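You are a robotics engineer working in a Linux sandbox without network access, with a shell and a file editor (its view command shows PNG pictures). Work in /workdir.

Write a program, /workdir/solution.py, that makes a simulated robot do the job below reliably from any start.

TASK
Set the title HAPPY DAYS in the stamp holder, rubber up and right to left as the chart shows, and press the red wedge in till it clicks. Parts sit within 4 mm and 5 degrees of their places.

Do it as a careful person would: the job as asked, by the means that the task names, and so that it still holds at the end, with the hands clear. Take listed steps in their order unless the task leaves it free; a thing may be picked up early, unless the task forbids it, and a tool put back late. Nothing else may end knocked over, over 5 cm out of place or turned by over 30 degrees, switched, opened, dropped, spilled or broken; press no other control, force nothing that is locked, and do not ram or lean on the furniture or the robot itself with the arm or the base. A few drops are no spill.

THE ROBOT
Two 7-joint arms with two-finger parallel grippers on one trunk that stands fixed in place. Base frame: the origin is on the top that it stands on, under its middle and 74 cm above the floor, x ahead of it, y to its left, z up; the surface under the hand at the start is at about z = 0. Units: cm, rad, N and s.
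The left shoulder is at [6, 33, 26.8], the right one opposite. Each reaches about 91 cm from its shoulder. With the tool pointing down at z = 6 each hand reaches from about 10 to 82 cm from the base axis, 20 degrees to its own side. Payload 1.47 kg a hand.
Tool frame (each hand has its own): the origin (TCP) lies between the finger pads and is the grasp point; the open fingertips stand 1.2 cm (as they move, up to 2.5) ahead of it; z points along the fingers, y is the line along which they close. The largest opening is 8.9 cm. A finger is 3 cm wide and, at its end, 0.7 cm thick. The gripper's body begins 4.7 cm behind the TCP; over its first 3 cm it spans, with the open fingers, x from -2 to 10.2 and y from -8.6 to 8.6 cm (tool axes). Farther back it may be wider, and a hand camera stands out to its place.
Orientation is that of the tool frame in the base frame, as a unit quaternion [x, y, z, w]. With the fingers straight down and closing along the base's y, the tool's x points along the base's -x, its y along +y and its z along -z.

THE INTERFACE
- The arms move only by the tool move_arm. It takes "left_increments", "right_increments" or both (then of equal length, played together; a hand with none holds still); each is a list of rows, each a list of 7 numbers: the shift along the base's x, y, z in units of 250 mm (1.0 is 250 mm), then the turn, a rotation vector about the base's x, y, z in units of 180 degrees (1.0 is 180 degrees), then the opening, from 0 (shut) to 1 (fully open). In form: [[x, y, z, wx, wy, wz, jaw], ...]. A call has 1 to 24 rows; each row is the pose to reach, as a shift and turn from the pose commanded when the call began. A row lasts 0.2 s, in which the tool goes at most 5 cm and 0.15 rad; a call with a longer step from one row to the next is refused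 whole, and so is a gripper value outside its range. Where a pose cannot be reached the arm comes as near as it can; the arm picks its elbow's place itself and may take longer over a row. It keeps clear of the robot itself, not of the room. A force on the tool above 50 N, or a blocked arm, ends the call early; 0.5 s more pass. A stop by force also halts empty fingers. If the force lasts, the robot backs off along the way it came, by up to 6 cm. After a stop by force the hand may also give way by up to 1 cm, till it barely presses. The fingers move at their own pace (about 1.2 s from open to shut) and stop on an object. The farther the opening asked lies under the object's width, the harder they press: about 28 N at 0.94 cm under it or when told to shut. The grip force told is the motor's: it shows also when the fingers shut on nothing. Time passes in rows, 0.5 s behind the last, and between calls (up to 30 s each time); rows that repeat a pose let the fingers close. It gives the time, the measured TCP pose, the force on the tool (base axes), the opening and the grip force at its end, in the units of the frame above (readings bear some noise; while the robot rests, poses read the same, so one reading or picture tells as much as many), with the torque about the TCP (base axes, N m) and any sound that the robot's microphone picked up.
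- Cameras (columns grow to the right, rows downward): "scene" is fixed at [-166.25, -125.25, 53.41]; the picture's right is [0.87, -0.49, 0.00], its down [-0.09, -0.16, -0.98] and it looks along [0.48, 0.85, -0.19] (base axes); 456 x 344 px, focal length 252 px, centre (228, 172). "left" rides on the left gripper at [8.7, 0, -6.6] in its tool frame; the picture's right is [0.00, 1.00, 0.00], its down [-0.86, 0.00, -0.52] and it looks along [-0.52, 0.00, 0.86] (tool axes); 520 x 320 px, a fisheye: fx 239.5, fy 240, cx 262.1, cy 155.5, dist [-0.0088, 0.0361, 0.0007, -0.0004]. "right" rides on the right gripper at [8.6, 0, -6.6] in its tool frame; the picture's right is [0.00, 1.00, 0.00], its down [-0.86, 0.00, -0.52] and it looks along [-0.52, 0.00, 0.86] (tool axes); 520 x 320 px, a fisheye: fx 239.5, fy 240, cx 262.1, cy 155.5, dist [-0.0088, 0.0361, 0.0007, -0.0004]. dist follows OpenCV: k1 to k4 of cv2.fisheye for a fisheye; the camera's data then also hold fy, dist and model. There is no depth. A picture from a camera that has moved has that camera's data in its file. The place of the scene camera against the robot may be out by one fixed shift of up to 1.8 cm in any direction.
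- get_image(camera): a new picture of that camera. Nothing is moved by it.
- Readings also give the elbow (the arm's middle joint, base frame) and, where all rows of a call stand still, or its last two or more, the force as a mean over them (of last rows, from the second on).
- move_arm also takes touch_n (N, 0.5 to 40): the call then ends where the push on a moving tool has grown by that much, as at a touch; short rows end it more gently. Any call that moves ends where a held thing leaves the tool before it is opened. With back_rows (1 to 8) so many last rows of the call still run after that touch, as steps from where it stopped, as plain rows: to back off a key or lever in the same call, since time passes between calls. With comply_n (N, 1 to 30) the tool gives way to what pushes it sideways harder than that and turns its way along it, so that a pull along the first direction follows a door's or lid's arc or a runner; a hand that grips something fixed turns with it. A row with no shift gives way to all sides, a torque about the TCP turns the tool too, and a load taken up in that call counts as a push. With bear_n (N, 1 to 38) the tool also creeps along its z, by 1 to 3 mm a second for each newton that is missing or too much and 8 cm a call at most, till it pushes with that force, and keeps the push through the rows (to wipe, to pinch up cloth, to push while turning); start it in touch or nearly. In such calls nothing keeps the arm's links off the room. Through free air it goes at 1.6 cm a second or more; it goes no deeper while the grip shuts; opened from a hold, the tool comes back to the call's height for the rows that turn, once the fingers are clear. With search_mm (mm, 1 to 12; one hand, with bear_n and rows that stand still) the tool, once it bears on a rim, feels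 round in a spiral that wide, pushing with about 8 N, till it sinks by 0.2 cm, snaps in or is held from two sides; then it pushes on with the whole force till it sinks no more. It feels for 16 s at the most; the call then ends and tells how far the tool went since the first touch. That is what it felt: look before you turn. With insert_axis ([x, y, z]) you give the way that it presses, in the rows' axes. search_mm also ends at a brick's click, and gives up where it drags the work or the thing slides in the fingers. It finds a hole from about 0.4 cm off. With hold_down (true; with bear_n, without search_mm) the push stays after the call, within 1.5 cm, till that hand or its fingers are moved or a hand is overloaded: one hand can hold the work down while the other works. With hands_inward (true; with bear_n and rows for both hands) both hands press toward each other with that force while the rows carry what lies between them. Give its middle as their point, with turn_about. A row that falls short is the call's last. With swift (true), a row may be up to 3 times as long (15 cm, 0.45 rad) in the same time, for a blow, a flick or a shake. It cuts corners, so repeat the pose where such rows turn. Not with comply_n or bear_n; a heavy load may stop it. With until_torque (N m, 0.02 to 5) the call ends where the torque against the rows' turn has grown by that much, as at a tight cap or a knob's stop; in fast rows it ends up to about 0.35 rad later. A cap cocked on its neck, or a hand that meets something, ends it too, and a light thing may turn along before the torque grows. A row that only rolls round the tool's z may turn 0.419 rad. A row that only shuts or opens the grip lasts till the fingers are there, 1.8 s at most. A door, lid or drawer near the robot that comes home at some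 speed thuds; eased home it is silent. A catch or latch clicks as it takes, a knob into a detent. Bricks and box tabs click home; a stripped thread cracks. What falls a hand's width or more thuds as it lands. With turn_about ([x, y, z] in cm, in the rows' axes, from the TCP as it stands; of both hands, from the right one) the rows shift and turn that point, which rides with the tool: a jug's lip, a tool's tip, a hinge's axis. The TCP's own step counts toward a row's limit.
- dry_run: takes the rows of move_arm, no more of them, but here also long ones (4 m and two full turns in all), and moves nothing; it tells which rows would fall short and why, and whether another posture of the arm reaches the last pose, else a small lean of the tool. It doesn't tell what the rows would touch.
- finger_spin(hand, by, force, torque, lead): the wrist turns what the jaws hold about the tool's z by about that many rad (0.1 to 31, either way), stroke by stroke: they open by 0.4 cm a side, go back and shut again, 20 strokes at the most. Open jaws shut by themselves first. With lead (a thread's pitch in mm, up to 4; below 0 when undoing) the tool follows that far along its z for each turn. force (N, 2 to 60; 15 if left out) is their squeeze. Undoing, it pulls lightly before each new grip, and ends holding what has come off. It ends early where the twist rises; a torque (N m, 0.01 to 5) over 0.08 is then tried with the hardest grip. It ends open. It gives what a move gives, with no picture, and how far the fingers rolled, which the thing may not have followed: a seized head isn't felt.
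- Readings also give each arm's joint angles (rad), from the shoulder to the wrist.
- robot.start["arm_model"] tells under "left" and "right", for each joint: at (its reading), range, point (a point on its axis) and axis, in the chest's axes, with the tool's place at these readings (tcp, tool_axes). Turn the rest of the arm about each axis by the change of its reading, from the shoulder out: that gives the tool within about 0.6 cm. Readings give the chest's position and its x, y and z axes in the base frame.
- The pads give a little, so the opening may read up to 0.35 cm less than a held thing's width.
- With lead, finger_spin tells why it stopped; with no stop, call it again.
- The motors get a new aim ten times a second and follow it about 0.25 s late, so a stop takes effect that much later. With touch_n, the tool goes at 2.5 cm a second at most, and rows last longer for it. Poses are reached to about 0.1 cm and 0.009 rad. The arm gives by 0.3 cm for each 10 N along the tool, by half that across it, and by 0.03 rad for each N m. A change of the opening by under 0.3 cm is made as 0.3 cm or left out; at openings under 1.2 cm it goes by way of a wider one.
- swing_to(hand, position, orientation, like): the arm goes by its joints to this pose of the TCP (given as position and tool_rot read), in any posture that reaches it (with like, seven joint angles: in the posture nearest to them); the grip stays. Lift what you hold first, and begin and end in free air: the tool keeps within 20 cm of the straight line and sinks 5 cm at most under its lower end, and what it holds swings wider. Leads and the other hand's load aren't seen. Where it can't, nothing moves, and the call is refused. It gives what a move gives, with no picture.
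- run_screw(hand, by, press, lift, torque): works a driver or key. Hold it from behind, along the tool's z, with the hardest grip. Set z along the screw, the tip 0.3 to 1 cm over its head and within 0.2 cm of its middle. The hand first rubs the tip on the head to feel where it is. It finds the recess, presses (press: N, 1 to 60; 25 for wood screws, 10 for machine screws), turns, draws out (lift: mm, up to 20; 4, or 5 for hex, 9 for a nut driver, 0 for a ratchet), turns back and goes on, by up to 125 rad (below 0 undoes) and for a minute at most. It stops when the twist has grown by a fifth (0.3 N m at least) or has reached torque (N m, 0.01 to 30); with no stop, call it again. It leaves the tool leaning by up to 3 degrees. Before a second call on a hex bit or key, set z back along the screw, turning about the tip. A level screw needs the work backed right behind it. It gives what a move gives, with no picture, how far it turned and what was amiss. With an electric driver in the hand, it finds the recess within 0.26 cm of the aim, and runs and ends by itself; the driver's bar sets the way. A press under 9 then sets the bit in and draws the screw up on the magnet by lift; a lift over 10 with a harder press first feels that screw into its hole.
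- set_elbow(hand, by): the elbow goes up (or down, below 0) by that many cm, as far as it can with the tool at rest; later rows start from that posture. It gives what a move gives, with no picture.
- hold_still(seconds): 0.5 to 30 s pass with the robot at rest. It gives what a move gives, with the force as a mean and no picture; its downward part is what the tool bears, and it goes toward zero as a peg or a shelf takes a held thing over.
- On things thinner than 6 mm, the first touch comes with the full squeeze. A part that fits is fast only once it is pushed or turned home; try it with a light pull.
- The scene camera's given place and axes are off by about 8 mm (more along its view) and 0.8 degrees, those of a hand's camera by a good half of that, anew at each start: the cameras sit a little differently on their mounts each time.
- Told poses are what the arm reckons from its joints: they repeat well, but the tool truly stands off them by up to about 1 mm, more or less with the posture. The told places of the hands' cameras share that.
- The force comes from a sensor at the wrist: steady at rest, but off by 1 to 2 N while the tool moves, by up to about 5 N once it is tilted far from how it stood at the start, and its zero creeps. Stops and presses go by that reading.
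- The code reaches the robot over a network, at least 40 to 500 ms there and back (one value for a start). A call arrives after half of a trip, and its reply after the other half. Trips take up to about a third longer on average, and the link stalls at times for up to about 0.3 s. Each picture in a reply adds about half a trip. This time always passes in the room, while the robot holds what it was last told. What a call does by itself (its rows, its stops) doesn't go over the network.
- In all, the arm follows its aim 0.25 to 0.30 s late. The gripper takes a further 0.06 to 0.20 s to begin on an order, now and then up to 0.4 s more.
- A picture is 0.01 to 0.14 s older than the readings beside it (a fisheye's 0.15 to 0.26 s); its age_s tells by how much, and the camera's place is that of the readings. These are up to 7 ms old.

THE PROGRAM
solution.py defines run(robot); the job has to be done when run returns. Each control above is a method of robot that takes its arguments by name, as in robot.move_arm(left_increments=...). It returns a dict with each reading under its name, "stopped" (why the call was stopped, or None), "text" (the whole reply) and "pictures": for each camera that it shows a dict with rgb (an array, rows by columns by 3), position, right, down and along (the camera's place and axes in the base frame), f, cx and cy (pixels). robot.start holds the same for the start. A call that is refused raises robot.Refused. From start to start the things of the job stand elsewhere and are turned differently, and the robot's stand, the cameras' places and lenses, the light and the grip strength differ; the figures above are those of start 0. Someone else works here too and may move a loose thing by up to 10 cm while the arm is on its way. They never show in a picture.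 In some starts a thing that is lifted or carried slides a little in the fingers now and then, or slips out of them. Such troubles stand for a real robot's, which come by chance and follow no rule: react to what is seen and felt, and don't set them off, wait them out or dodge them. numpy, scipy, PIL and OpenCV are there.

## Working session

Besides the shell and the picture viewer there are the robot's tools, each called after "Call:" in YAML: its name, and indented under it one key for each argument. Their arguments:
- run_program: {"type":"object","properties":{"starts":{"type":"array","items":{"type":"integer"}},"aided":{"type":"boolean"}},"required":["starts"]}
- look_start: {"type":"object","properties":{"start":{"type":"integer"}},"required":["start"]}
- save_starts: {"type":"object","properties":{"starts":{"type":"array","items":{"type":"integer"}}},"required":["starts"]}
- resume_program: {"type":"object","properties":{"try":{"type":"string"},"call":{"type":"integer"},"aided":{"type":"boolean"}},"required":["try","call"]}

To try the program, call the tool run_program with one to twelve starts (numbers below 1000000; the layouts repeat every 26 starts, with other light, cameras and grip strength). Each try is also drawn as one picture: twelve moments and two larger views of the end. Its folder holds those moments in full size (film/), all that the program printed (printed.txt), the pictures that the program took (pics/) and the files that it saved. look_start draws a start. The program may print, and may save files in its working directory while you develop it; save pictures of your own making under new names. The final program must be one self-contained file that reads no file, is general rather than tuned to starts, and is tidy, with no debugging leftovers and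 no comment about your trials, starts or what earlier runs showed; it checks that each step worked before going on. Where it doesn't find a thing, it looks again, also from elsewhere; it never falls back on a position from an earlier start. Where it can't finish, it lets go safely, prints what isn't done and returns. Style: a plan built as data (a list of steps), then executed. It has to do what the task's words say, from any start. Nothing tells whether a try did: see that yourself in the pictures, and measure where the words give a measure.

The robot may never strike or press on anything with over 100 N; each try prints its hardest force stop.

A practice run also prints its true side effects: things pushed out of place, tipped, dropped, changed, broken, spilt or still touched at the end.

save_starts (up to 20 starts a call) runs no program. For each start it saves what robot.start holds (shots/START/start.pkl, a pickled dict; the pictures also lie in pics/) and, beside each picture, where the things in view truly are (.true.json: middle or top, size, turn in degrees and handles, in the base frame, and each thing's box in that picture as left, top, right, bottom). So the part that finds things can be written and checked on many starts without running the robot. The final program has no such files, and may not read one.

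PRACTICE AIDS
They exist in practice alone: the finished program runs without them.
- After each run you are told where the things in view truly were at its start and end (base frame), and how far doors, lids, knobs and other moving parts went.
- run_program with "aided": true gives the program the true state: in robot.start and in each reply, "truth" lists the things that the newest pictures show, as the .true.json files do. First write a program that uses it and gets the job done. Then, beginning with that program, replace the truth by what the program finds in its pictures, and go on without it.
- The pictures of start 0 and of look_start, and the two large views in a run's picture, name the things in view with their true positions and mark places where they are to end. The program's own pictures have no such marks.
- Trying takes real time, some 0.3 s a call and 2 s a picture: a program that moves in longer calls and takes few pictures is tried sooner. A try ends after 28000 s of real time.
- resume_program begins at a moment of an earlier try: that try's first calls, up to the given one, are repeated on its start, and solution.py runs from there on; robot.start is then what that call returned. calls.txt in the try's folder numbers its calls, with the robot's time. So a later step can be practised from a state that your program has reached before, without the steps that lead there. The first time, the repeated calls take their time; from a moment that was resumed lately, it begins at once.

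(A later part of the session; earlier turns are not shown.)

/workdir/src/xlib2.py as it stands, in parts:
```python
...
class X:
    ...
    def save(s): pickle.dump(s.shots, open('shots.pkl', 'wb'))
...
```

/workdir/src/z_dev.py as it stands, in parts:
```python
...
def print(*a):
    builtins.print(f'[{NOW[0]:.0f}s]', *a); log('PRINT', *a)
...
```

View /workdir/o.png

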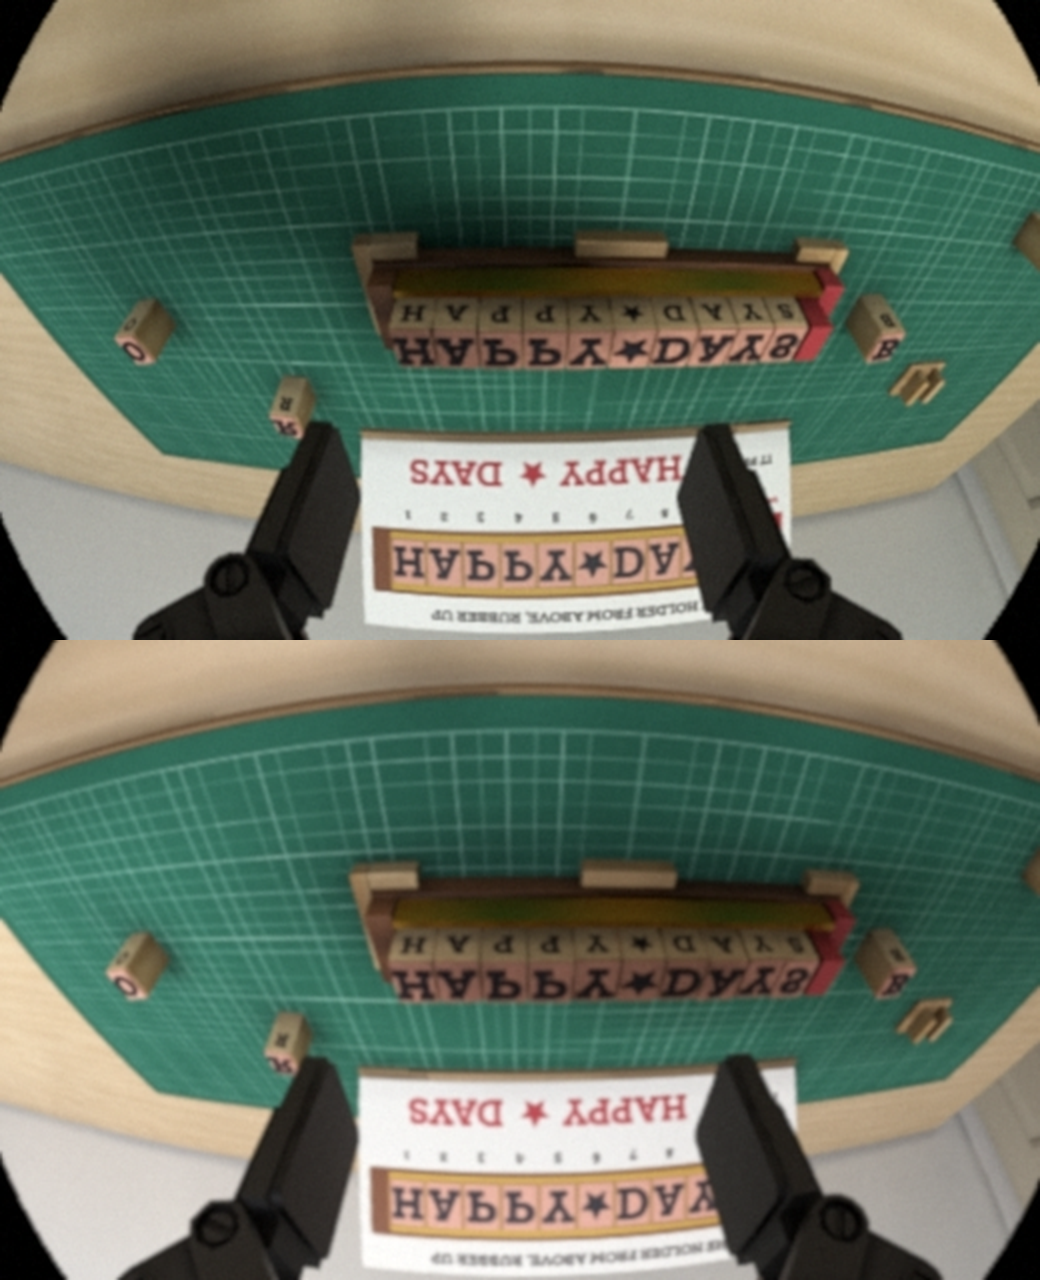

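Call:
run_program:
  starts: [3921,999983,10401,26003,9107,78009,130010,51234,260016,390025,520022,780024]

```text
start 3921: the program ran to its end; ended at 855 s after 390 calls; force stops 0; side effects: none; picture: runs/028_start3921/film.png
truly, at the start (base frame, cm): letter h stamp middle [32.5, 14.5, 3.0], turned -86.0 degrees; letter a stamp middle [25.2, -15.1, 3.0], turned 153.0 degrees; letter p stamp middle [16.6, 10.7, 1.2], turned 113.0 degrees; letter p stamp middle [32.5, -28.5, 3.0], turned -83.0 degrees; letter y stamp middle [23.6, -33.2, 3.0], turned -19.0 degrees; star stamp middle [39.5, 12.0, 3.0], turned -86.0 degrees; letter d stamp middle [32.5, -23.0, 3.0], turned -96.0 degrees; letter a stamp middle [16.7, 14.3, 0.9], turned -20.0 degrees; letter y stamp middle [32.5, 20.0, 3.0], turned -83.0 degrees; letter s stamp middle [21.0, -27.6, 3.0], turned 39.0 degrees; red wedge middle [34.3, 28.0, 3.0], turned 18.0 degrees; wedge stand middle [40.0, 19.5, 2.3], turned -90.0 degrees; letter b stamp middle [32.5, 9.0, 3.0], turned -86.0 degrees; letter v stamp middle [25.5, 20.0, 3.0], turned -90.0 degrees; stamp chart middle [48.5, -7.0, 7.8], turned -90.0 degrees; stamp holder middle [30.5, -7.0, 2.7], turned -90.0 degrees
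truly, at the end (base frame, cm): letter h stamp middle [30.5, -15.8, 4.2], turned -90.0 degrees; letter a stamp middle [30.6, -14.0, 4.2], turned -90.0 degrees; letter p stamp middle [30.6, -10.4, 4.2], turned -90.0 degrees; letter p stamp middle [30.5, -12.2, 4.2], turned -90.0 degrees; letter y stamp middle [30.5, -1.4, 4.2], turned -90.0 degrees; star stamp middle [30.5, -6.8, 4.2], turned -90.0 degrees; letter d stamp middle [30.6, -5.0, 4.2], turned -90.0 degrees; letter a stamp middle [30.6, -3.2, 4.2], turned -90.0 degrees; letter y stamp middle [30.6, -8.6, 4.2], turned -90.0 degrees; letter s stamp middle [30.6, 0.4, 4.2], turned -90.0 degrees; red wedge middle [30.5, 2.2, 4.2], turned -90.0 degrees; stamp holder middle [30.5, -6.9, 2.7], turned -90.0 degrees; green project board middle [37.0, -7.0, 1.2], turned -90.0 degrees; letter r stamp middle [39.5, -26.0, 3.0], turned -96.0 degrees; stamp chart middle [48.5, -7.0, 7.8], turned -90.0 degrees; letter b stamp middle [32.5, 9.0, 3.0], turned -86.0 degrees

start 999983: the program ran to its end; ended at 642 s after 382 calls; force stops 0; side effects: none; picture: runs/028_start999983/film.png
truly, at the start (base frame, cm): letter h stamp middle [34.4, 24.1, 3.0], turned -82.0 degrees; letter a stamp middle [16.6, -9.4, 0.9], turned 74.0 degrees; letter p stamp middle [25.3, 20.3, 3.0], turned -120.0 degrees; letter p stamp middle [32.5, -18.5, 3.0], turned -83.0 degrees; letter y stamp middle [18.8, -24.8, 1.6], turned -17.0 degrees; star stamp middle [38.2, 19.6, 3.0], turned 94.0 degrees; letter d stamp middle [32.5, -13.0, 3.0], turned -96.0 degrees; letter a stamp middle [16.7, 22.4, 0.9], turned -102.0 degrees; letter y stamp middle [35.3, 36.2, 3.0], turned 169.0 degrees; letter s stamp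 middle [17.8, -17.8, 1.6], turned 63.0 degrees; red wedge middle [44.3, 26.5, 3.0], turned -161.0 degrees; stamp chart middle [48.5, 3.0, 7.8], turned -90.0 degrees; wedge stand middle [40.0, 29.5, 2.3], turned -90.0 degrees; green project board middle [37.0, 3.0, 1.2], turned -90.0 degrees; letter r stamp middle [39.5, -16.0, 3.0], turned -96.0 degrees; stamp holder middle [30.5, 3.0, 2.7], turned -90.0 degrees
truly, at the end (base frame, cm): letter h stamp middle [30.6, -5.8, 4.2], turned -90.0 degrees; letter a stamp middle [30.5, 6.8, 4.2], turned -90.0 degrees; letter p stamp middle [30.5, -2.2, 4.2], turned -90.0 degrees; letter p stamp middle [30.5, -0.4, 4.2], turned -90.0 degrees; letter y stamp middle [30.5, 8.6, 4.2], turned -90.0 degrees; star stamp middle [30.5, 3.2, 4.2], turned -90.0 degrees; letter d stamp middle [30.5, 5.0, 4.2], turned -90.0 degrees; letter a stamp middle [30.5, -4.0, 4.2], turned -90.0 degrees; letter y stamp middle [30.5, 1.4, 4.2], turned -90.0 degrees; letter s stamp middle [30.5, 10.4, 4.2], turned -90.0 degrees; red wedge middle [30.5, 12.1, 4.2], turned 91.0 degrees; stamp holder middle [30.5, 3.0, 2.7], turned -90.0 degrees; green project board middle [37.0, 3.0, 1.2], turned -90.0 degrees; letter r stamp middle [39.5, -16.0, 3.0], turned -96.0 degrees; stamp chart middle [48.5, 3.0, 7.8], turned -90.0 degrees; letter b stamp middle [32.5, 19.0, 3.0], turned -86.0 degrees

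start 10401: the program ran to its end; ended at 609 s after 317 calls; force stops 0; side effects: none; picture: runs/028_start10401/film.png
truly, at the start (base frame, cm): letter h stamp middle [33.8, 24.5, 3.0], turned 134.0 degrees; letter a stamp middle [24.8, -10.2, 3.0], turned 8.0 degrees; letter p stamp middle [15.8, 22.2, 1.6], turned 116.0 degrees; letter p stamp middle [32.5, -18.5, 3.0], turned -83.0 degrees; letter y stamp middle [28.6, -30.1, 3.0], turned 141.0 degrees; star stamp middle [41.5, 24.0, 3.0], turned 77.0 degrees; letter d stamp middle [36.3, -11.9, 3.0], turned 58.0 degrees; letter a stamp middle [27.3, 24.8, 3.0], turned -18.0 degrees; letter y stamp middle [35.0, 33.3, 3.0], turned -69.0 degrees; letter s stamp middle [18.4, -16.8, 1.6], turned 161.0 degrees; red wedge middle [45.1, 27.2, 3.0], turned -94.0 degrees; wedge stand middle [40.0, 29.5, 2.3], turned -90.0 degrees; stamp chart middle [48.5, 3.0, 7.8], turned -90.0 degrees; letter b stamp middle [32.5, 19.0, 3.0], turned -86.0 degrees; letter v stamp middle [25.5, 30.0, 3.0], turned -90.0 degrees; green project board middle [37.0, 3.0, 1.2], turned -90.0 degrees
truly, at the end (base frame, cm): letter h stamp middle [30.5, -5.8, 4.2], turned -90.0 degrees; letter a stamp middle [30.5, 6.8, 4.2], turned -90.0 degrees; letter p stamp middle [30.5, -0.4, 4.2], turned -90.0 degrees; letter p stamp middle [30.5, -2.2, 4.2], turned -90.0 degrees; letter y stamp middle [30.5, 1.4, 4.2], turned -90.0 degrees; star stamp middle [30.5, 3.2, 4.2], turned -90.0 degrees; letter d stamp middle [30.5, 5.0, 4.2], turned -90.0 degrees; letter a stamp middle [30.5, -4.0, 4.2], turned -90.0 degrees; letter y stamp middle [30.5, 8.6, 4.2], turned -90.0 degrees; letter s stamp middle [30.5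, 10.4, 4.2], turned -90.0 degrees; red wedge middle [30.5, 12.2, 4.2], turned 90.0 degrees; stamp holder middle [30.5, 3.1, 2.7], turned -90.0 degrees; green project board middle [37.0, 3.0, 1.2], turned -90.0 degrees; letter r stamp middle [39.5, -16.0, 3.0], turned -96.0 degrees; stamp chart middle [48.5, 3.0, 7.8], turned -90.0 degrees; letter b stamp middle [32.5, 19.0, 3.0], turned -86.0 degrees
S: it slipped out of the fingers

start 26003: the program ran to its end; ended at 491 s after 296 calls; force stops 0; side effects: none; picture: runs/028_start26003/film.png
truly, at the start (base frame, cm): letter h stamp middle [32.5, 24.5, 3.0], turned -86.0 degrees; letter a stamp middle [20.7, -8.1, 3.0], turned -128.0 degrees; letter p stamp middle [17.9, 15.8, 1.6], turned 23.0 degrees; letter p stamp middle [32.5, -18.5, 3.0], turned -83.0 degrees; letter y stamp middle [23.8, -29.3, 3.0], turned -15.0 degrees; star stamp middle [39.5, 22.0, 3.0], turned -86.0 degrees; letter d stamp middle [32.5, -13.0, 3.0], turned -96.0 degrees; letter a stamp middle [18.7, 21.1, 1.6], turned 131.0 degrees; letter y stamp middle [32.5, 30.0, 3.0], turned -83.0 degrees; letter s stamp middle [17.4, -17.2, 1.6], turned -79.0 degrees; red wedge middle [34.1, 37.1, 3.0], turned -170.0 degrees; wedge stand middle [40.0, 29.5, 2.3], turned -90.0 degrees; stamp chart middle [48.5, 3.0, 7.8], turned -90.0 degrees; letter r stamp middle [39.5, -16.0, 3.0], turned -96.0 degrees; letter b stamp middle [32.5, 19.0, 3.0], turned -86.0 degrees; letter v stamp middle [25.5, 30.0, 3.0], turned -90.0 degrees
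truly, at the end (base frame, cm): letter h stamp middle [30.6, -5.8, 4.2], turned -90.0 degrees; letter a stamp middle [30.5, 6.8, 4.2], turned -90.0 degrees; letter p stamp middle [30.5, -0.4, 4.2], turned -90.0 degrees; letter p stamp middle [30.5, -2.2, 4.2], turned -90.0 degrees; letter y stamp middle [30.5, 8.6, 4.2], turned -90.0 degrees; star stamp middle [30.5, 3.2, 4.2], turned -90.0 degrees; letter d stamp middle [30.5, 5.0, 4.2], turned -90.0 degrees; letter a stamp middle [30.6, -4.0, 4.2], turned -90.0 degrees; letter y stamp middle [30.5, 1.4, 4.2], turned -90.0 degrees; letter s stamp middle [30.5, 10.4, 4.2], turned -90.0 degrees; red wedge middle [30.5, 12.2, 4.2], turned 90.0 degrees; stamp holder middle [30.5, 3.0, 2.7], turned -90.0 degrees; green project board middle [37.0, 3.0, 1.2], turned -90.0 degrees; letter r stamp middle [39.5, -16.0, 3.0], turned -96.0 degrees; stamp chart middle [48.5, 3.0, 7.8], turned -90.0 degrees; letter b stamp middle [32.5, 19.0, 3.0], turned -86.0 degrees
*: it is no longer where it was seen
wedge: it slipped out of the fingers

start 9107: the program ran to its end; ended at 730 s after 411 calls; force stops 0; side effects: none; picture: runs/028_start9107/film.png
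truly, at the start (base frame, cm): letter h stamp middle [34.1, 13.0, 3.0], turned -6.0 degrees; letter a stamp middle [24.0, -22.0, 3.0], turned 29.0 degrees; letter p stamp middle [15.8, 10.7, 0.9], turned 59.0 degrees; letter p stamp middle [32.5, -28.5, 3.0], turned -83.0 degrees; letter y stamp middle [23.7, -35.7, 3.0], turned 164.0 degrees; star stamp middle [39.9, 10.2, 3.0], turned 15.0 degrees; letter d stamp middle [36.9, -21.0, 3.0], turned 31.0 degrees; letter a stamp middle [20.8, 16.3, 3.0], turned -45.0 degrees; letter y stamp middle [33.7, 24.4, 3.0], turned -43.0 degrees; letter s stamp middle [17.9, -31.9, 1.2], turned 99.0 degrees; red wedge middle [43.7, 25.8, 3.0], turned -50.0 degrees; stamp chart middle [48.5, -7.0, 7.8], turned -90.0 degrees; wedge stand middle [40.0, 19.5, 2.3], turned -90.0 degrees; letter r stamp middle [39.5, -26.0, 3.0], turned -96.0 degrees; green project board middle [37.0, -7.0, 1.2], turned -90.0 degrees; stamp holder middle [30.5, -7.0, 2.7], turned -90.0 degrees
truly, at the end (base frame, cm): letter h stamp middle [30.5, -15.8, 4.2], turned -90.0 degrees; letter a stamp middle [30.5, -14.0, 4.2], turned -90.0 degrees; letter p stamp middle [30.6, -10.4, 4.2], turned -90.0 degrees; letter p stamp middle [30.6, -12.2, 4.2], turned -90.0 degrees; letter y stamp middle [30.5, -1.4, 4.2], turned -90.0 degrees; star stamp middle [30.5, -6.8, 4.2], turned -90.0 degrees; letter d stamp middle [30.6, -5.0, 4.2], turned -90.0 degrees; letter a stamp middle [30.5, -3.2, 4.2], turned -90.0 degrees; letter y stamp middle [30.6, -8.6, 4.2], turned -90.0 degrees; letter s stamp middle [30.5, 0.4, 4.2], turned -90.0 degrees; red wedge middle [30.5, 2.1, 4.2], turned 90.0 degrees; stamp holder middle [30.5, -7.0, 2.7], turned -90.0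 degrees; green project board middle [37.0, -7.0, 1.2], turned -90.0 degrees; letter r stamp middle [39.5, -26.0, 3.0], turned -96.0 degrees; stamp chart middle [48.5, -7.0, 7.8], turned -90.0 degrees; letter b stamp middle [32.5, 9.0, 3.0], turned -86.0 degrees
P: it is no longer where it was seen

start 78009: the program ran to its end; ended at 639 s after 341 calls; force stops 0; side effects: none; picture: runs/028_start78009/film.png
truly, at the start (base frame, cm): letter h stamp middle [32.5, 24.5, 3.0], turned -86.0 degrees; letter a stamp middle [17.3, -18.7, 1.2], turned 109.0 degrees; letter p stamp middle [22.3, 16.4, 3.0], turned -126.0 degrees; letter p stamp middle [32.5, -18.5, 3.0], turned -83.0 degrees; letter y stamp middle [19.3, -29.7, 1.6], turned -178.0 degrees; star stamp middle [36.7, 15.7, 3.0], turned -118.0 degrees; letter d stamp middle [34.7, -12.6, 3.0], turned 179.0 degrees; letter a stamp middle [28.6, 23.3, 3.0], turned -177.0 degrees; letter y stamp middle [33.3, 34.7, 3.0], turned -146.0 degrees; letter s stamp middle [23.2, -21.4, 3.0], turned -166.0 degrees; red wedge middle [36.6, 27.0, 3.0], turned -36.0 degrees; stamp chart middle [48.5, 3.0, 7.8], turned -90.0 degrees; letter r stamp middle [39.5, -16.0, 3.0], turned -96.0 degrees; wedge stand middle [40.0, 29.5, 2.3], turned -90.0 degrees; green project board middle [37.0, 3.0, 1.2], turned -90.0 degrees; letter b stamp middle [32.5, 19.0, 3.0], turned -86.0 degrees
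truly, at the end (base frame, cm): letter h stamp middle [30.5, -5.8, 4.2], turned -90.0 degrees; letter a stamp middle [30.5, 6.8, 4.2], turned -90.0 degrees; letter p stamp middle [30.5, -0.4, 4.2], turned -90.0 degrees; letter p stamp middle [30.5, -2.2, 4.2], turned -90.0 degrees; letter y stamp middle [30.5, 8.6, 4.2], turned -90.0 degrees; star stamp middle [30.5, 3.2, 4.2], turned -90.0 degrees; letter d stamp middle [30.5, 5.0, 4.2], turned -90.0 degrees; letter a stamp middle [30.5, -4.0, 4.2], turned -90.0 degrees; letter y stamp middle [30.5, 1.4, 4.2], turned -90.0 degrees; letter s stamp middle [30.6, 10.4, 4.2], turned -90.0 degrees; red wedge middle [30.5, 12.2, 4.2], turned -90.0 degrees; stamp holder middle [30.5, 3.1, 2.7], turned -90.0 degrees; green project board middle [37.0, 3.0, 1.2], turned -90.0 degrees; letter r stamp middle [39.5, -16.0, 3.0], turned -96.0 degrees; stamp chart middle [48.5, 3.0, 7.8], turned -90.0 degrees; letter b stamp middle [32.5, 19.0, 3.0], turned -86.0 degrees

start 130010: the program ran to its end; ended at 649 s after 365 calls; force stops 0; side effects: none; picture: runs/028_start130010/film.png
truly, at the start (base frame, cm): letter h stamp middle [27.5, 19.5, 3.0], turned -86.0 degrees; letter a stamp middle [12.7, -13.8, 1.6], turned -140.0 degrees; letter p stamp middle [17.3, 13.5, 3.0], turned 149.0 degrees; letter p stamp middle [27.5, -23.5, 3.0], turned -83.0 degrees; letter y stamp middle [20.6, -35.0, 3.0], turned 110.0 degrees; star stamp middle [38.7, 17.6, 3.0], turned -14.0 degrees; letter d stamp middle [28.4, -19.6, 3.0], turned 71.0 degrees; letter a stamp middle [23.3, 19.1, 3.0], turned 12.0 degrees; letter y stamp middle [27.6, 27.7, 3.0], turned 158.0 degrees; letter s stamp middle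 [11.5, -22.2, 0.9], turned 60.0 degrees; red wedge middle [34.0, 28.4, 3.0], turned 38.0 degrees; stamp chart middle [43.5, -2.0, 7.8], turned -90.0 degrees; wedge stand middle [35.0, 24.5, 2.3], turned -90.0 degrees; green project board middle [32.0, -2.0, 1.2], turned -90.0 degrees; letter r stamp middle [34.5, -21.0, 3.0], turned -96.0 degrees; stamp holder middle [25.5, -2.0, 2.7], turned -90.0 degrees
truly, at the end (base frame, cm): letter h stamp middle [25.5, -10.8, 4.2], turned -90.0 degrees; letter a stamp middle [25.5, 1.8, 4.2], turned -90.0 degrees; letter p stamp middle [25.5, -7.2, 4.2], turned -90.0 degrees; letter p stamp middle [25.5, -5.4, 4.2], turned -90.0 degrees; letter y stamp middle [25.5, 3.6, 4.2], turned -90.0 degrees; star stamp middle [25.5, -1.8, 4.2], turned -90.0 degrees; letter d stamp middle [25.5, 0.0, 4.2], turned -90.0 degrees; letter a stamp middle [25.5, -9.0, 4.2], turned -90.0 degrees; letter y stamp middle [25.5, -3.6, 4.2], turned -90.0 degrees; letter s stamp middle [25.5, 5.4, 4.2], turned -90.0 degrees; red wedge middle [25.5, 7.2, 4.2], turned 90.0 degrees; stamp holder middle [25.5, -1.9, 2.7], turned -90.0 degrees; green project board middle [32.0, -2.0, 1.2], turned -90.0 degrees; letter r stamp middle [34.5, -21.0, 3.0], turned -96.0 degrees; stamp chart middle [43.5, -2.0, 7.8], turned -90.0 degrees; letter b stamp middle [27.5, 14.0, 3.0], turned -86.0 degrees
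P: there is no room for the fingers

start 51234: the program ran to its end; ended at 667 s after 364 calls; force stops 0; side effects: none; picture: runs/028_start51234/film.png
truly, at the start (base frame, cm): letter h stamp middle [34.6, 13.9, 3.0], turned -70.0 degrees; letter a stamp middle [20.7, -25.8, 3.0], turned 134.0 degrees; letter p stamp middle [25.4, 6.1, 3.0], turned -179.0 degrees; letter p stamp middle [32.5, -28.5, 3.0], turned -83.0 degrees; letter y stamp middle [21.7, -36.2, 3.0], turned -86.0 degrees; star stamp middle [40.7, 6.0, 3.0], turned -123.0 degrees; letter d stamp middle [36.2, -19.3, 3.0], turned 135.0 degrees; letter a stamp middle [19.1, 17.1, 1.6], turned 83.0 degrees; letter y stamp middle [36.6, 26.0, 3.0], turned 2.0 degrees; letter s stamp middle [22.5, -30.3, 3.0], turned -165.0 degrees; red wedge middle [40.1, 23.4, 3.0], turned 91.0 degrees; stamp chart middle [48.5, -7.0, 7.8], turned -90.0 degrees; stamp holder middle [30.5, -7.0, 2.7], turned -90.0 degrees; letter v stamp middle [25.5, 20.0, 3.0], turned -90.0 degrees; letter r stamp middle [39.5, -26.0, 3.0], turned -96.0 degrees; wedge stand middle [40.0, 19.5, 2.3], turned -90.0 degrees
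truly, at the end (base frame, cm): letter h stamp middle [30.6, -15.8, 4.2], turned -90.0 degrees; letter a stamp middle [30.6, -14.0, 4.2], turned -90.0 degrees; letter p stamp middle [30.6, -10.4, 4.2], turned -90.0 degrees; letter p stamp middle [30.5, -12.2, 4.2], turned -90.0 degrees; letter y stamp middle [30.5, -1.4, 4.2], turned -90.0 degrees; star stamp middle [30.6, -6.8, 4.2], turned -90.0 degrees; letter d stamp middle [30.6, -5.0, 4.2], turned -90.0 degrees; letter a stamp middle [30.6, -3.2, 4.2], turned -90.0 degrees; letter y stamp middle [30.5, -8.6, 4.2], turned -90.0 degrees; letter s stamp middle [30.6, 0.4, 4.2], turned -90.0 degrees; red wedge middle [30.6, 2.1, 4.2], turned -90.0 degrees; stamp holder middle [30.6, -7.0, 2.7], turned -90.0 degrees; green project board middle [37.0, -7.0, 1.2], turned -90.0 degrees; letter r stamp middle [39.5, -26.0, 3.0], turned -96.0 degrees; stamp chart middle [48.5, -7.0, 7.8], turned -90.0 degrees; letter b stamp middle [32.5, 9.0, 3.0], turned -86.0 degrees
truly, parts that move: door lever turns from 0 (shut) to 40 (open) degrees: -0 at the start, -0 to -0 on the way, -0 at the end
*: it is no longer where it was seen
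*: it is no longer where it was seen
Y: it slipped out of the fingers

start 260016: the program ran to its end; ended at 635 s after 336 calls; force stops 0; side effects: none; picture: runs/028_start260016/film.png
truly, at the start (base frame, cm): letter h stamp middle [32.5, 14.5, 3.0], turned -86.0 degrees; letter a stamp middle [25.1, -18.7, 3.0], turned 126.0 degrees; letter p stamp middle [21.1, 7.8, 3.0], turned -150.0 degrees; letter p stamp middle [32.5, -28.5, 3.0], turned -83.0 degrees; letter y stamp middle [16.8, -29.0, 0.9], turned 170.0 degrees; star stamp middle [41.4, 14.4, 3.0], turned 87.0 degrees; letter d stamp middle [35.8, -15.4, 3.0], turned -119.0 degrees; letter a stamp middle [17.7, 16.2, 1.6], turned -164.0 degrees; letter y stamp middle [34.5, 24.8, 3.0], turned 142.0 degrees; letter s stamp middle [24.8, -25.9, 3.0], turned -116.0 degrees; red wedge middle [43.2, 22.0, 3.0], turned 67.0 degrees; wedge stand middle [40.0, 19.5, 2.3], turned -90.0 degrees; stamp chart middle [48.5, -7.0, 7.8], turned -90.0 degrees; stamp holder middle [30.5, -7.0, 2.7], turned -90.0 degrees; green project board middle [37.0, -7.0, 1.2], turned -90.0 degrees; letter r stamp middle [39.5, -26.0, 3.0], turned -96.0 degrees
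truly, at the end (base frame, cm): letter h stamp middle [30.6, -15.8, 4.2], turned -90.0 degrees; letter a stamp middle [30.6, -14.0, 4.2], turned -90.0 degrees; letter p stamp middle [30.6, -10.4, 4.2], turned -90.0 degrees; letter p stamp middle [30.6, -12.2, 4.2], turned -90.0 degrees; letter y stamp middle [30.6, -1.4, 4.2], turned -90.0 degrees; star stamp middle [30.6, -6.8, 4.2], turned -90.0 degrees; letter d stamp middle [30.6, -5.0, 4.2], turned -90.0 degrees; letter a stamp middle [30.5, -3.2, 4.2], turned -90.0 degrees; letter y stamp middle [30.5, -8.6, 4.2], turned -90.0 degrees; letter s stamp middle [30.6, 0.4, 4.2], turned -90.0 degrees; red wedge middle [30.6, 2.2, 4.2], turned 90.0 degrees; stamp holder middle [30.6, -7.0, 2.7], turned -90.0 degrees; green project board middle [37.0, -7.0, 1.2], turned -90.0 degrees; letter r stamp middle [39.5, -26.0, 3.0], turned -96.0 degrees; stamp chart middle [48.5, -7.0, 7.8], turned -90.0 degrees; letter b stamp middle [32.5, 9.0, 3.0], turned -86.0 degrees
truly, parts that move: door lever turns from 0 (shut) to 40 (open) degrees: -0 at the start, -0 to -0 on the way, -0 at the end

start 390025: the program ran to its end; ended at 567 s after 333 calls; force stops 0; side effects: none; picture: runs/028_start390025/film.png
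truly, at the start (base frame, cm): letter h stamp middle [32.5, 24.5, 3.0], turned -86.0 degrees; letter a stamp middle [15.7, -13.6, 1.6], turned 128.0 degrees; letter p stamp middle [28.6, 19.0, 3.0], turned 161.0 degrees; letter p stamp middle [32.5, -18.5, 3.0], turned -83.0 degrees; letter y stamp middle [23.3, -28.1, 3.0], turned 179.0 degrees; star stamp middle [45.0, 25.0, 3.0], turned 91.0 degrees; letter d stamp middle [32.5, -13.0, 3.0], turned -96.0 degrees; letter a stamp middle [18.9, 25.4, 1.6], turned 87.0 degrees; letter y stamp middle [37.1, 35.4, 3.0], turned 171.0 degrees; letter s stamp middle [18.8, -17.9, 1.6], turned 20.0 degrees; red wedge middle [41.2, 26.6, 3.2], turned -15.0 degrees; wedge stand middle [40.0, 29.5, 2.3], turned -90.0 degrees; letter v stamp middle [25.5, 30.0, 3.0], turned -90.0 degrees; letter b stamp middle [32.5, 19.0, 3.0], turned -86.0 degrees; stamp chart middle [48.5, 3.0, 7.8], turned -90.0 degrees; green project board middle [37.0, 3.0, 1.2], turned -90.0 degrees
truly, at the end (base frame, cm): letter h stamp middle [30.4, -5.8, 4.2], turned -90.0 degrees; letter a stamp middle [30.5, -4.0, 4.2], turned -90.0 degrees; letter p stamp middle [30.5, -0.4, 4.2], turned -90.0 degrees; letter p stamp middle [30.5, -2.2, 4.2], turned -90.0 degrees; letter y stamp middle [30.5, 1.4, 4.2], turned -90.0 degrees; star stamp middle [30.5, 3.2, 4.2], turned -90.0 degrees; letter d stamp middle [30.5, 5.0, 4.2], turned -90.0 degrees; letter a stamp middle [30.5, 6.8, 4.2], turned -90.0 degrees; letter y stamp middle [30.5, 8.6, 4.2], turned -90.0 degrees; letter s stamp middle [30.5, 10.4, 4.2], turned -90.0 degrees; red wedge middle [30.5, 12.2, 4.2], turned 90.0 degrees; stamp holder middle [30.5, 3.0, 2.7], turned -90.0 degrees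; green project board middle [37.0, 3.0, 1.2], turned -90.0 degrees; letter r stamp middle [39.5, -16.0, 3.0], turned -96.0 degrees; stamp chart middle [48.5, 3.0, 7.8], turned -90.0 degrees; letter b stamp middle [32.5, 19.0, 3.0], turned -86.0 degrees

start 520022: the program ran to its end; ended at 610 s after 374 calls; force stops 0; side effects: none; picture: runs/028_start520022/film.png
truly, at the start (base frame, cm): letter h stamp middle [27.5, 24.5, 3.0], turned -86.0 degrees; letter a stamp middle [19.3, -5.1, 3.0], turned -82.0 degrees; letter p stamp middle [16.0, 13.0, 3.0], turned -71.0 degrees; letter p stamp middle [29.3, -17.4, 3.0], turned -29.0 degrees; letter y stamp middle [20.5, -24.0, 3.0], turned -93.0 degrees; star stamp middle [31.4, 20.0, 3.0], turned -142.0 degrees; letter d stamp middle [27.5, -13.0, 3.0], turned -96.0 degrees; letter a stamp middle [15.7, 21.3, 3.0], turned 105.0 degrees; letter y stamp middle [29.5, 31.7, 3.0], turned 106.0 degrees; letter s stamp middle [11.7, -20.2, 1.2], turned -87.0 degrees; red wedge middle [39.1, 29.8, 3.0], turned -3.0 degrees; stamp chart middle [43.5, 3.0, 7.8], turned -90.0 degrees; wedge stand middle [35.0, 29.5, 2.3], turned -90.0 degrees; letter r stamp middle [34.5, -16.0, 3.0], turned -96.0 degrees; letter v stamp middle [20.5, 30.0, 3.0], turned -90.0 degrees; green project board middle [32.0, 3.0, 1.2], turned -90.0 degrees
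truly, at the end (base frame, cm): letter h stamp middle [25.5, -5.8, 4.2], turned -90.0 degrees; letter a stamp middle [25.5, -4.0, 4.2], turned -90.0 degrees; letter p stamp middle [25.5, -2.2, 4.2], turned -90.0 degrees; letter p stamp middle [25.5, -0.4, 4.2], turned -90.0 degrees; letter y stamp middle [25.4, 1.4, 4.2], turned -90.0 degrees; star stamp middle [25.4, 3.2, 4.2], turned -90.0 degrees; letter d stamp middle [25.4, 5.0, 4.2], turned -90.0 degrees; letter a stamp middle [25.5, 6.8, 4.2], turned -90.0 degrees; letter y stamp middle [25.5, 8.6, 4.2], turned -90.0 degrees; letter s stamp middle [25.5, 10.4, 4.2], turned -90.0 degrees; red wedge middle [25.5, 12.2, 4.2], turned 89.0 degrees; stamp holder middle [25.5, 3.1, 2.7], turned -90.0 degrees; green project board middle [32.0, 3.0, 1.2], turned -90.0 degrees; letter r stamp middle [34.5, -16.0, 3.0], turned -96.0 degrees; stamp chart middle [43.5, 3.0, 7.8], turned -90.0 degrees; letter b stamp middle [27.5, 19.0, 3.0], turned -86.0 degrees
A: it slipped out of the fingers

start 780024: the program ran to its end; ended at 715 s after 377 calls; force stops 0; side effects: none; picture: runs/028_start780024/film.png
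truly, at the start (base frame, cm): letter h stamp middle [32.5, 29.5, 3.0], turned -86.0 degrees; letter a stamp middle [22.1, -5.4, 3.0], turned 143.0 degrees; letter p stamp middle [22.6, 23.2, 3.0], turned 17.0 degrees; letter p stamp middle [32.5, -13.5, 3.0], turned -83.0 degrees; letter y stamp middle [28.6, -20.5, 3.0], turned 92.0 degrees; star stamp middle [39.5, 27.0, 3.0], turned -86.0 degrees; letter d stamp middle [35.3, -1.5, 3.0], turned -2.0 degrees; letter a stamp middle [18.2, 27.2, 1.6], turned 68.0 degrees; letter y stamp middle [35.2, 36.9, 3.0], turned 127.0 degrees; letter s stamp middle [21.1, -15.5, 3.0], turned 87.0 degrees; red wedge middle [40.5, 40.2, 3.0], turned 32.0 degrees; stamp chart middle [48.5, 8.0, 7.8], turned -90.0 degrees; green project board middle [37.0, 8.0, 1.2], turned -90.0 degrees; stamp holder middle [30.5, 8.0, 2.7], turned -90.0 degrees; letter r stamp middle [39.5, -11.0, 3.0], turned -96.0 degrees; letter b stamp middle [32.5, 24.0, 3.0], turned -86.0 degrees
truly, at the end (base frame, cm): letter h stamp middle [30.5, -0.8, 4.2], turned -90.0 degrees; letter a stamp middle [30.5, 1.0, 4.2], turned -90.0 degrees; letter p stamp middle [30.5, 2.8, 4.2], turned -90.0 degrees; letter p stamp middle [30.5, 4.6, 4.2], turned -90.0 degrees; letter y stamp middle [30.6, 13.6, 4.2], turned -90.0 degrees; star stamp middle [30.5, 8.2, 4.2], turned -90.0 degrees; letter d stamp middle [30.5, 10.0, 4.2], turned -90.0 degrees; letter a stamp middle [30.5, 11.8, 4.2], turned -90.0 degrees; letter y stamp middle [30.5, 6.4, 4.2], turned -90.0 degrees; letter s stamp middle [30.6, 15.4, 4.2], turned -90.0 degrees; red wedge middle [30.5, 17.2, 4.2], turned -90.0 degrees; stamp holder middle [30.5, 8.0, 2.7], turned -90.0 degrees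; green project board middle [37.0, 8.0, 1.2], turned -90.0 degrees; letter r stamp middle [39.5, -11.0, 3.0], turned -96.0 degrees; stamp chart middle [48.5, 8.0, 7.8], turned -90.0 degrees; letter b stamp middle [32.5, 24.0, 3.0], turned -86.0 degrees
H: the fingers did not get down beside it
Y: it is no longer where it was seen
```

```bash
cd /workdir && md5sum solution.py solution_final_a.py && cat runs/02[78]*/printed.txt | sed 's/^[^:]*: //' | sort | uniq -c; grep -l Stopped runs/02[78]*/printed.txt; ls runs/028_start780024; sed -n 30,62p runs/028_start780024/calls.txt | cut -c1-210
```

```text
57d20d2a154b93cddfc70190ccbba8e6  solution.py
57d20d2a154b93cddfc70190ccbba8e6  solution_final_a.py
     11 it is no longer where it was seen
      5 it slipped out of the fingers
      1 the fingers did not get down beside it
      1 there is no room for the fingers
calls.txt
film
film.png
pics
printed.txt
solution.py
30 53.5 s get_image
31 55.6 s swing_to
32 55.9 s get_image
33 57.8 s swing_to
34 58.0 s get_image
35 72.1 s swing_to
36 72.4 s get_image
37 77.0 s swing_to
38 77.3 s get_image
39 80.8 s swing_to
40 82.8 s swing_to
41 84.8 s swing_to
42 87.5 s swing_to
43 89.5 s swing_to
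44 91.3 s swing_to
45 93.8 s move_arm
46 95.9 s swing_to
47 98.4 s swing_to
48 100.4 s swing_to
49 100.7 s get_image
50 101.2 s dry_run
51 103.4 s move_arm
52 105.2 s move_arm
53 106.8 s swing_to
54 108.6 s move_arm
55 108.9 s get_image
56 112.5 s swing_to
57 112.8 s get_image
58 116.4 s move_arm
59 118.6 s swing_to
60 118.8 s get_image
61 119.3 s dry_run
62 121.9 s move_arm
```

```bash
cd /workdir && ls runs/028_start780024/pics/*.png | sed -n 14,26p | xargs -n1 basename | tr '\n' ' '; python3 - <<'E'
import glob
from PIL import Image
calls=[l.split() for l in open('runs/028_start780024/calls.txt')]
gi=[int(c[0]) for c in calls if c[-1]=='get_image']
f=[p for p in sorted(glob.glob('runs/028_start780024/pics/*.png')) if '/000_' not in p]
print(len(gi),len(f))
o=Image.new('RGB',(1560,960))
for k,n in enumerate((49,55,57,60)):
    p=f[gi.index(n)]; print(n,p)
    o.paste(Image.open(p).convert('RGB').resize((780,480),Image.LANCZOS),(780*(k%2),480*(k//2)))
o.save('o.png')
E
```

```text
041_right.png 043_right.png 046_right.png 048_right.png 063_left.png 071_left.png 074_left.png 078_left.png 085_left.png 092_left.png 095_left.png 098_left.png 106_left.png 72 72
49 runs/028_start780024/pics/063_left.png
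55 runs/028_start780024/pics/071_left.png
57 runs/028_start780024/pics/074_left.png
60 runs/028_start780024/pics/078_left.png
```

View /workdir/o.png

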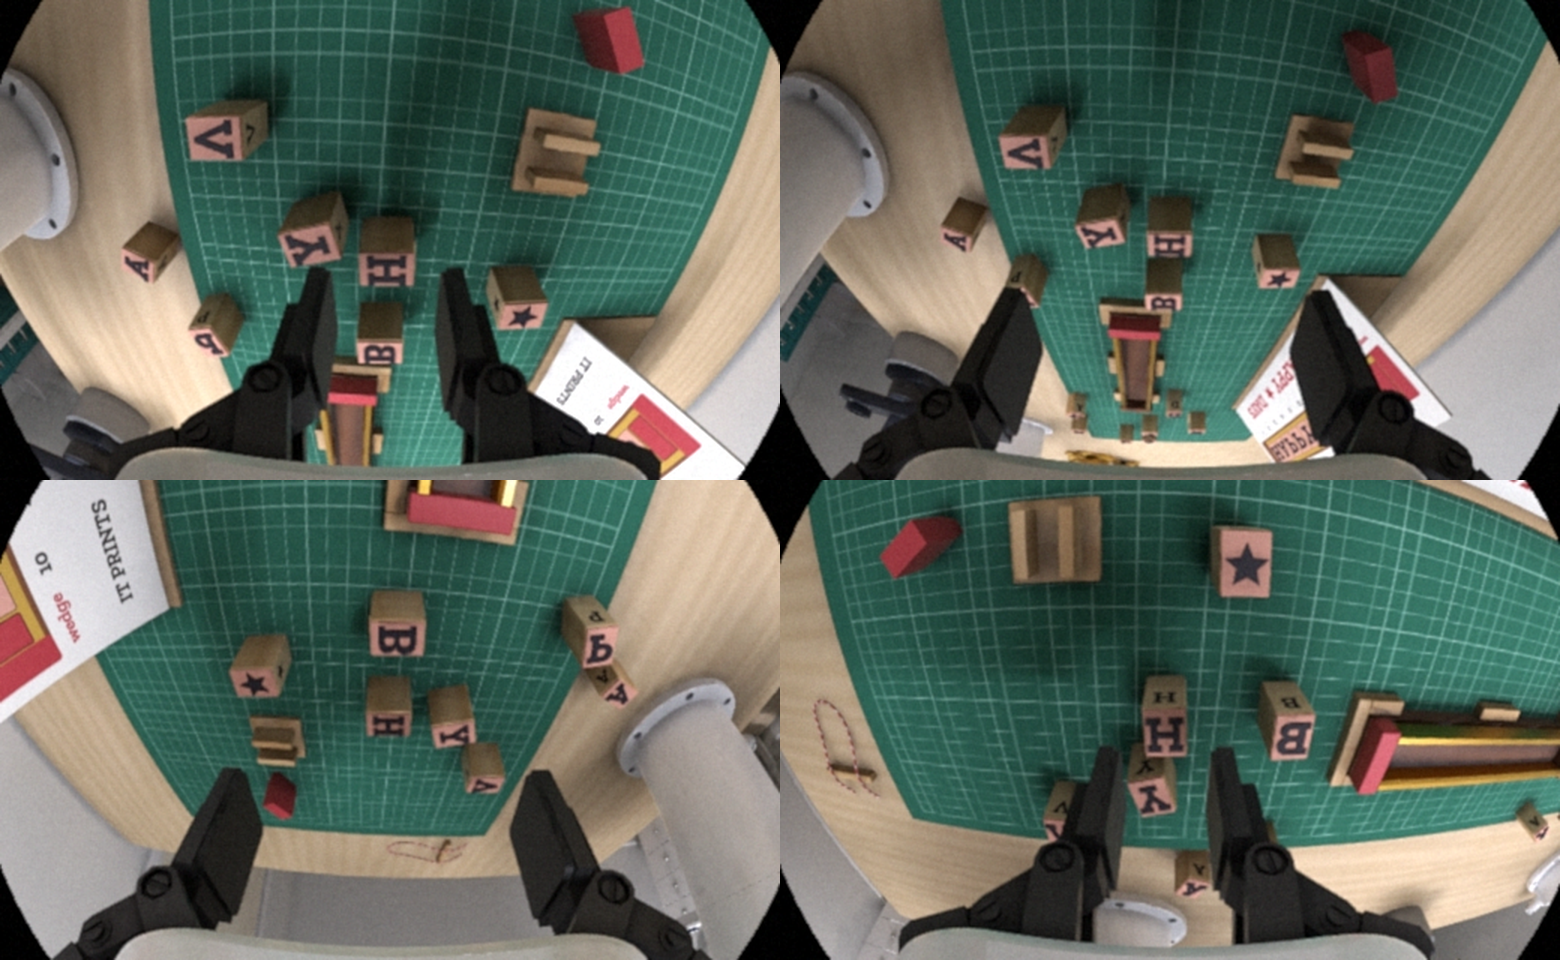

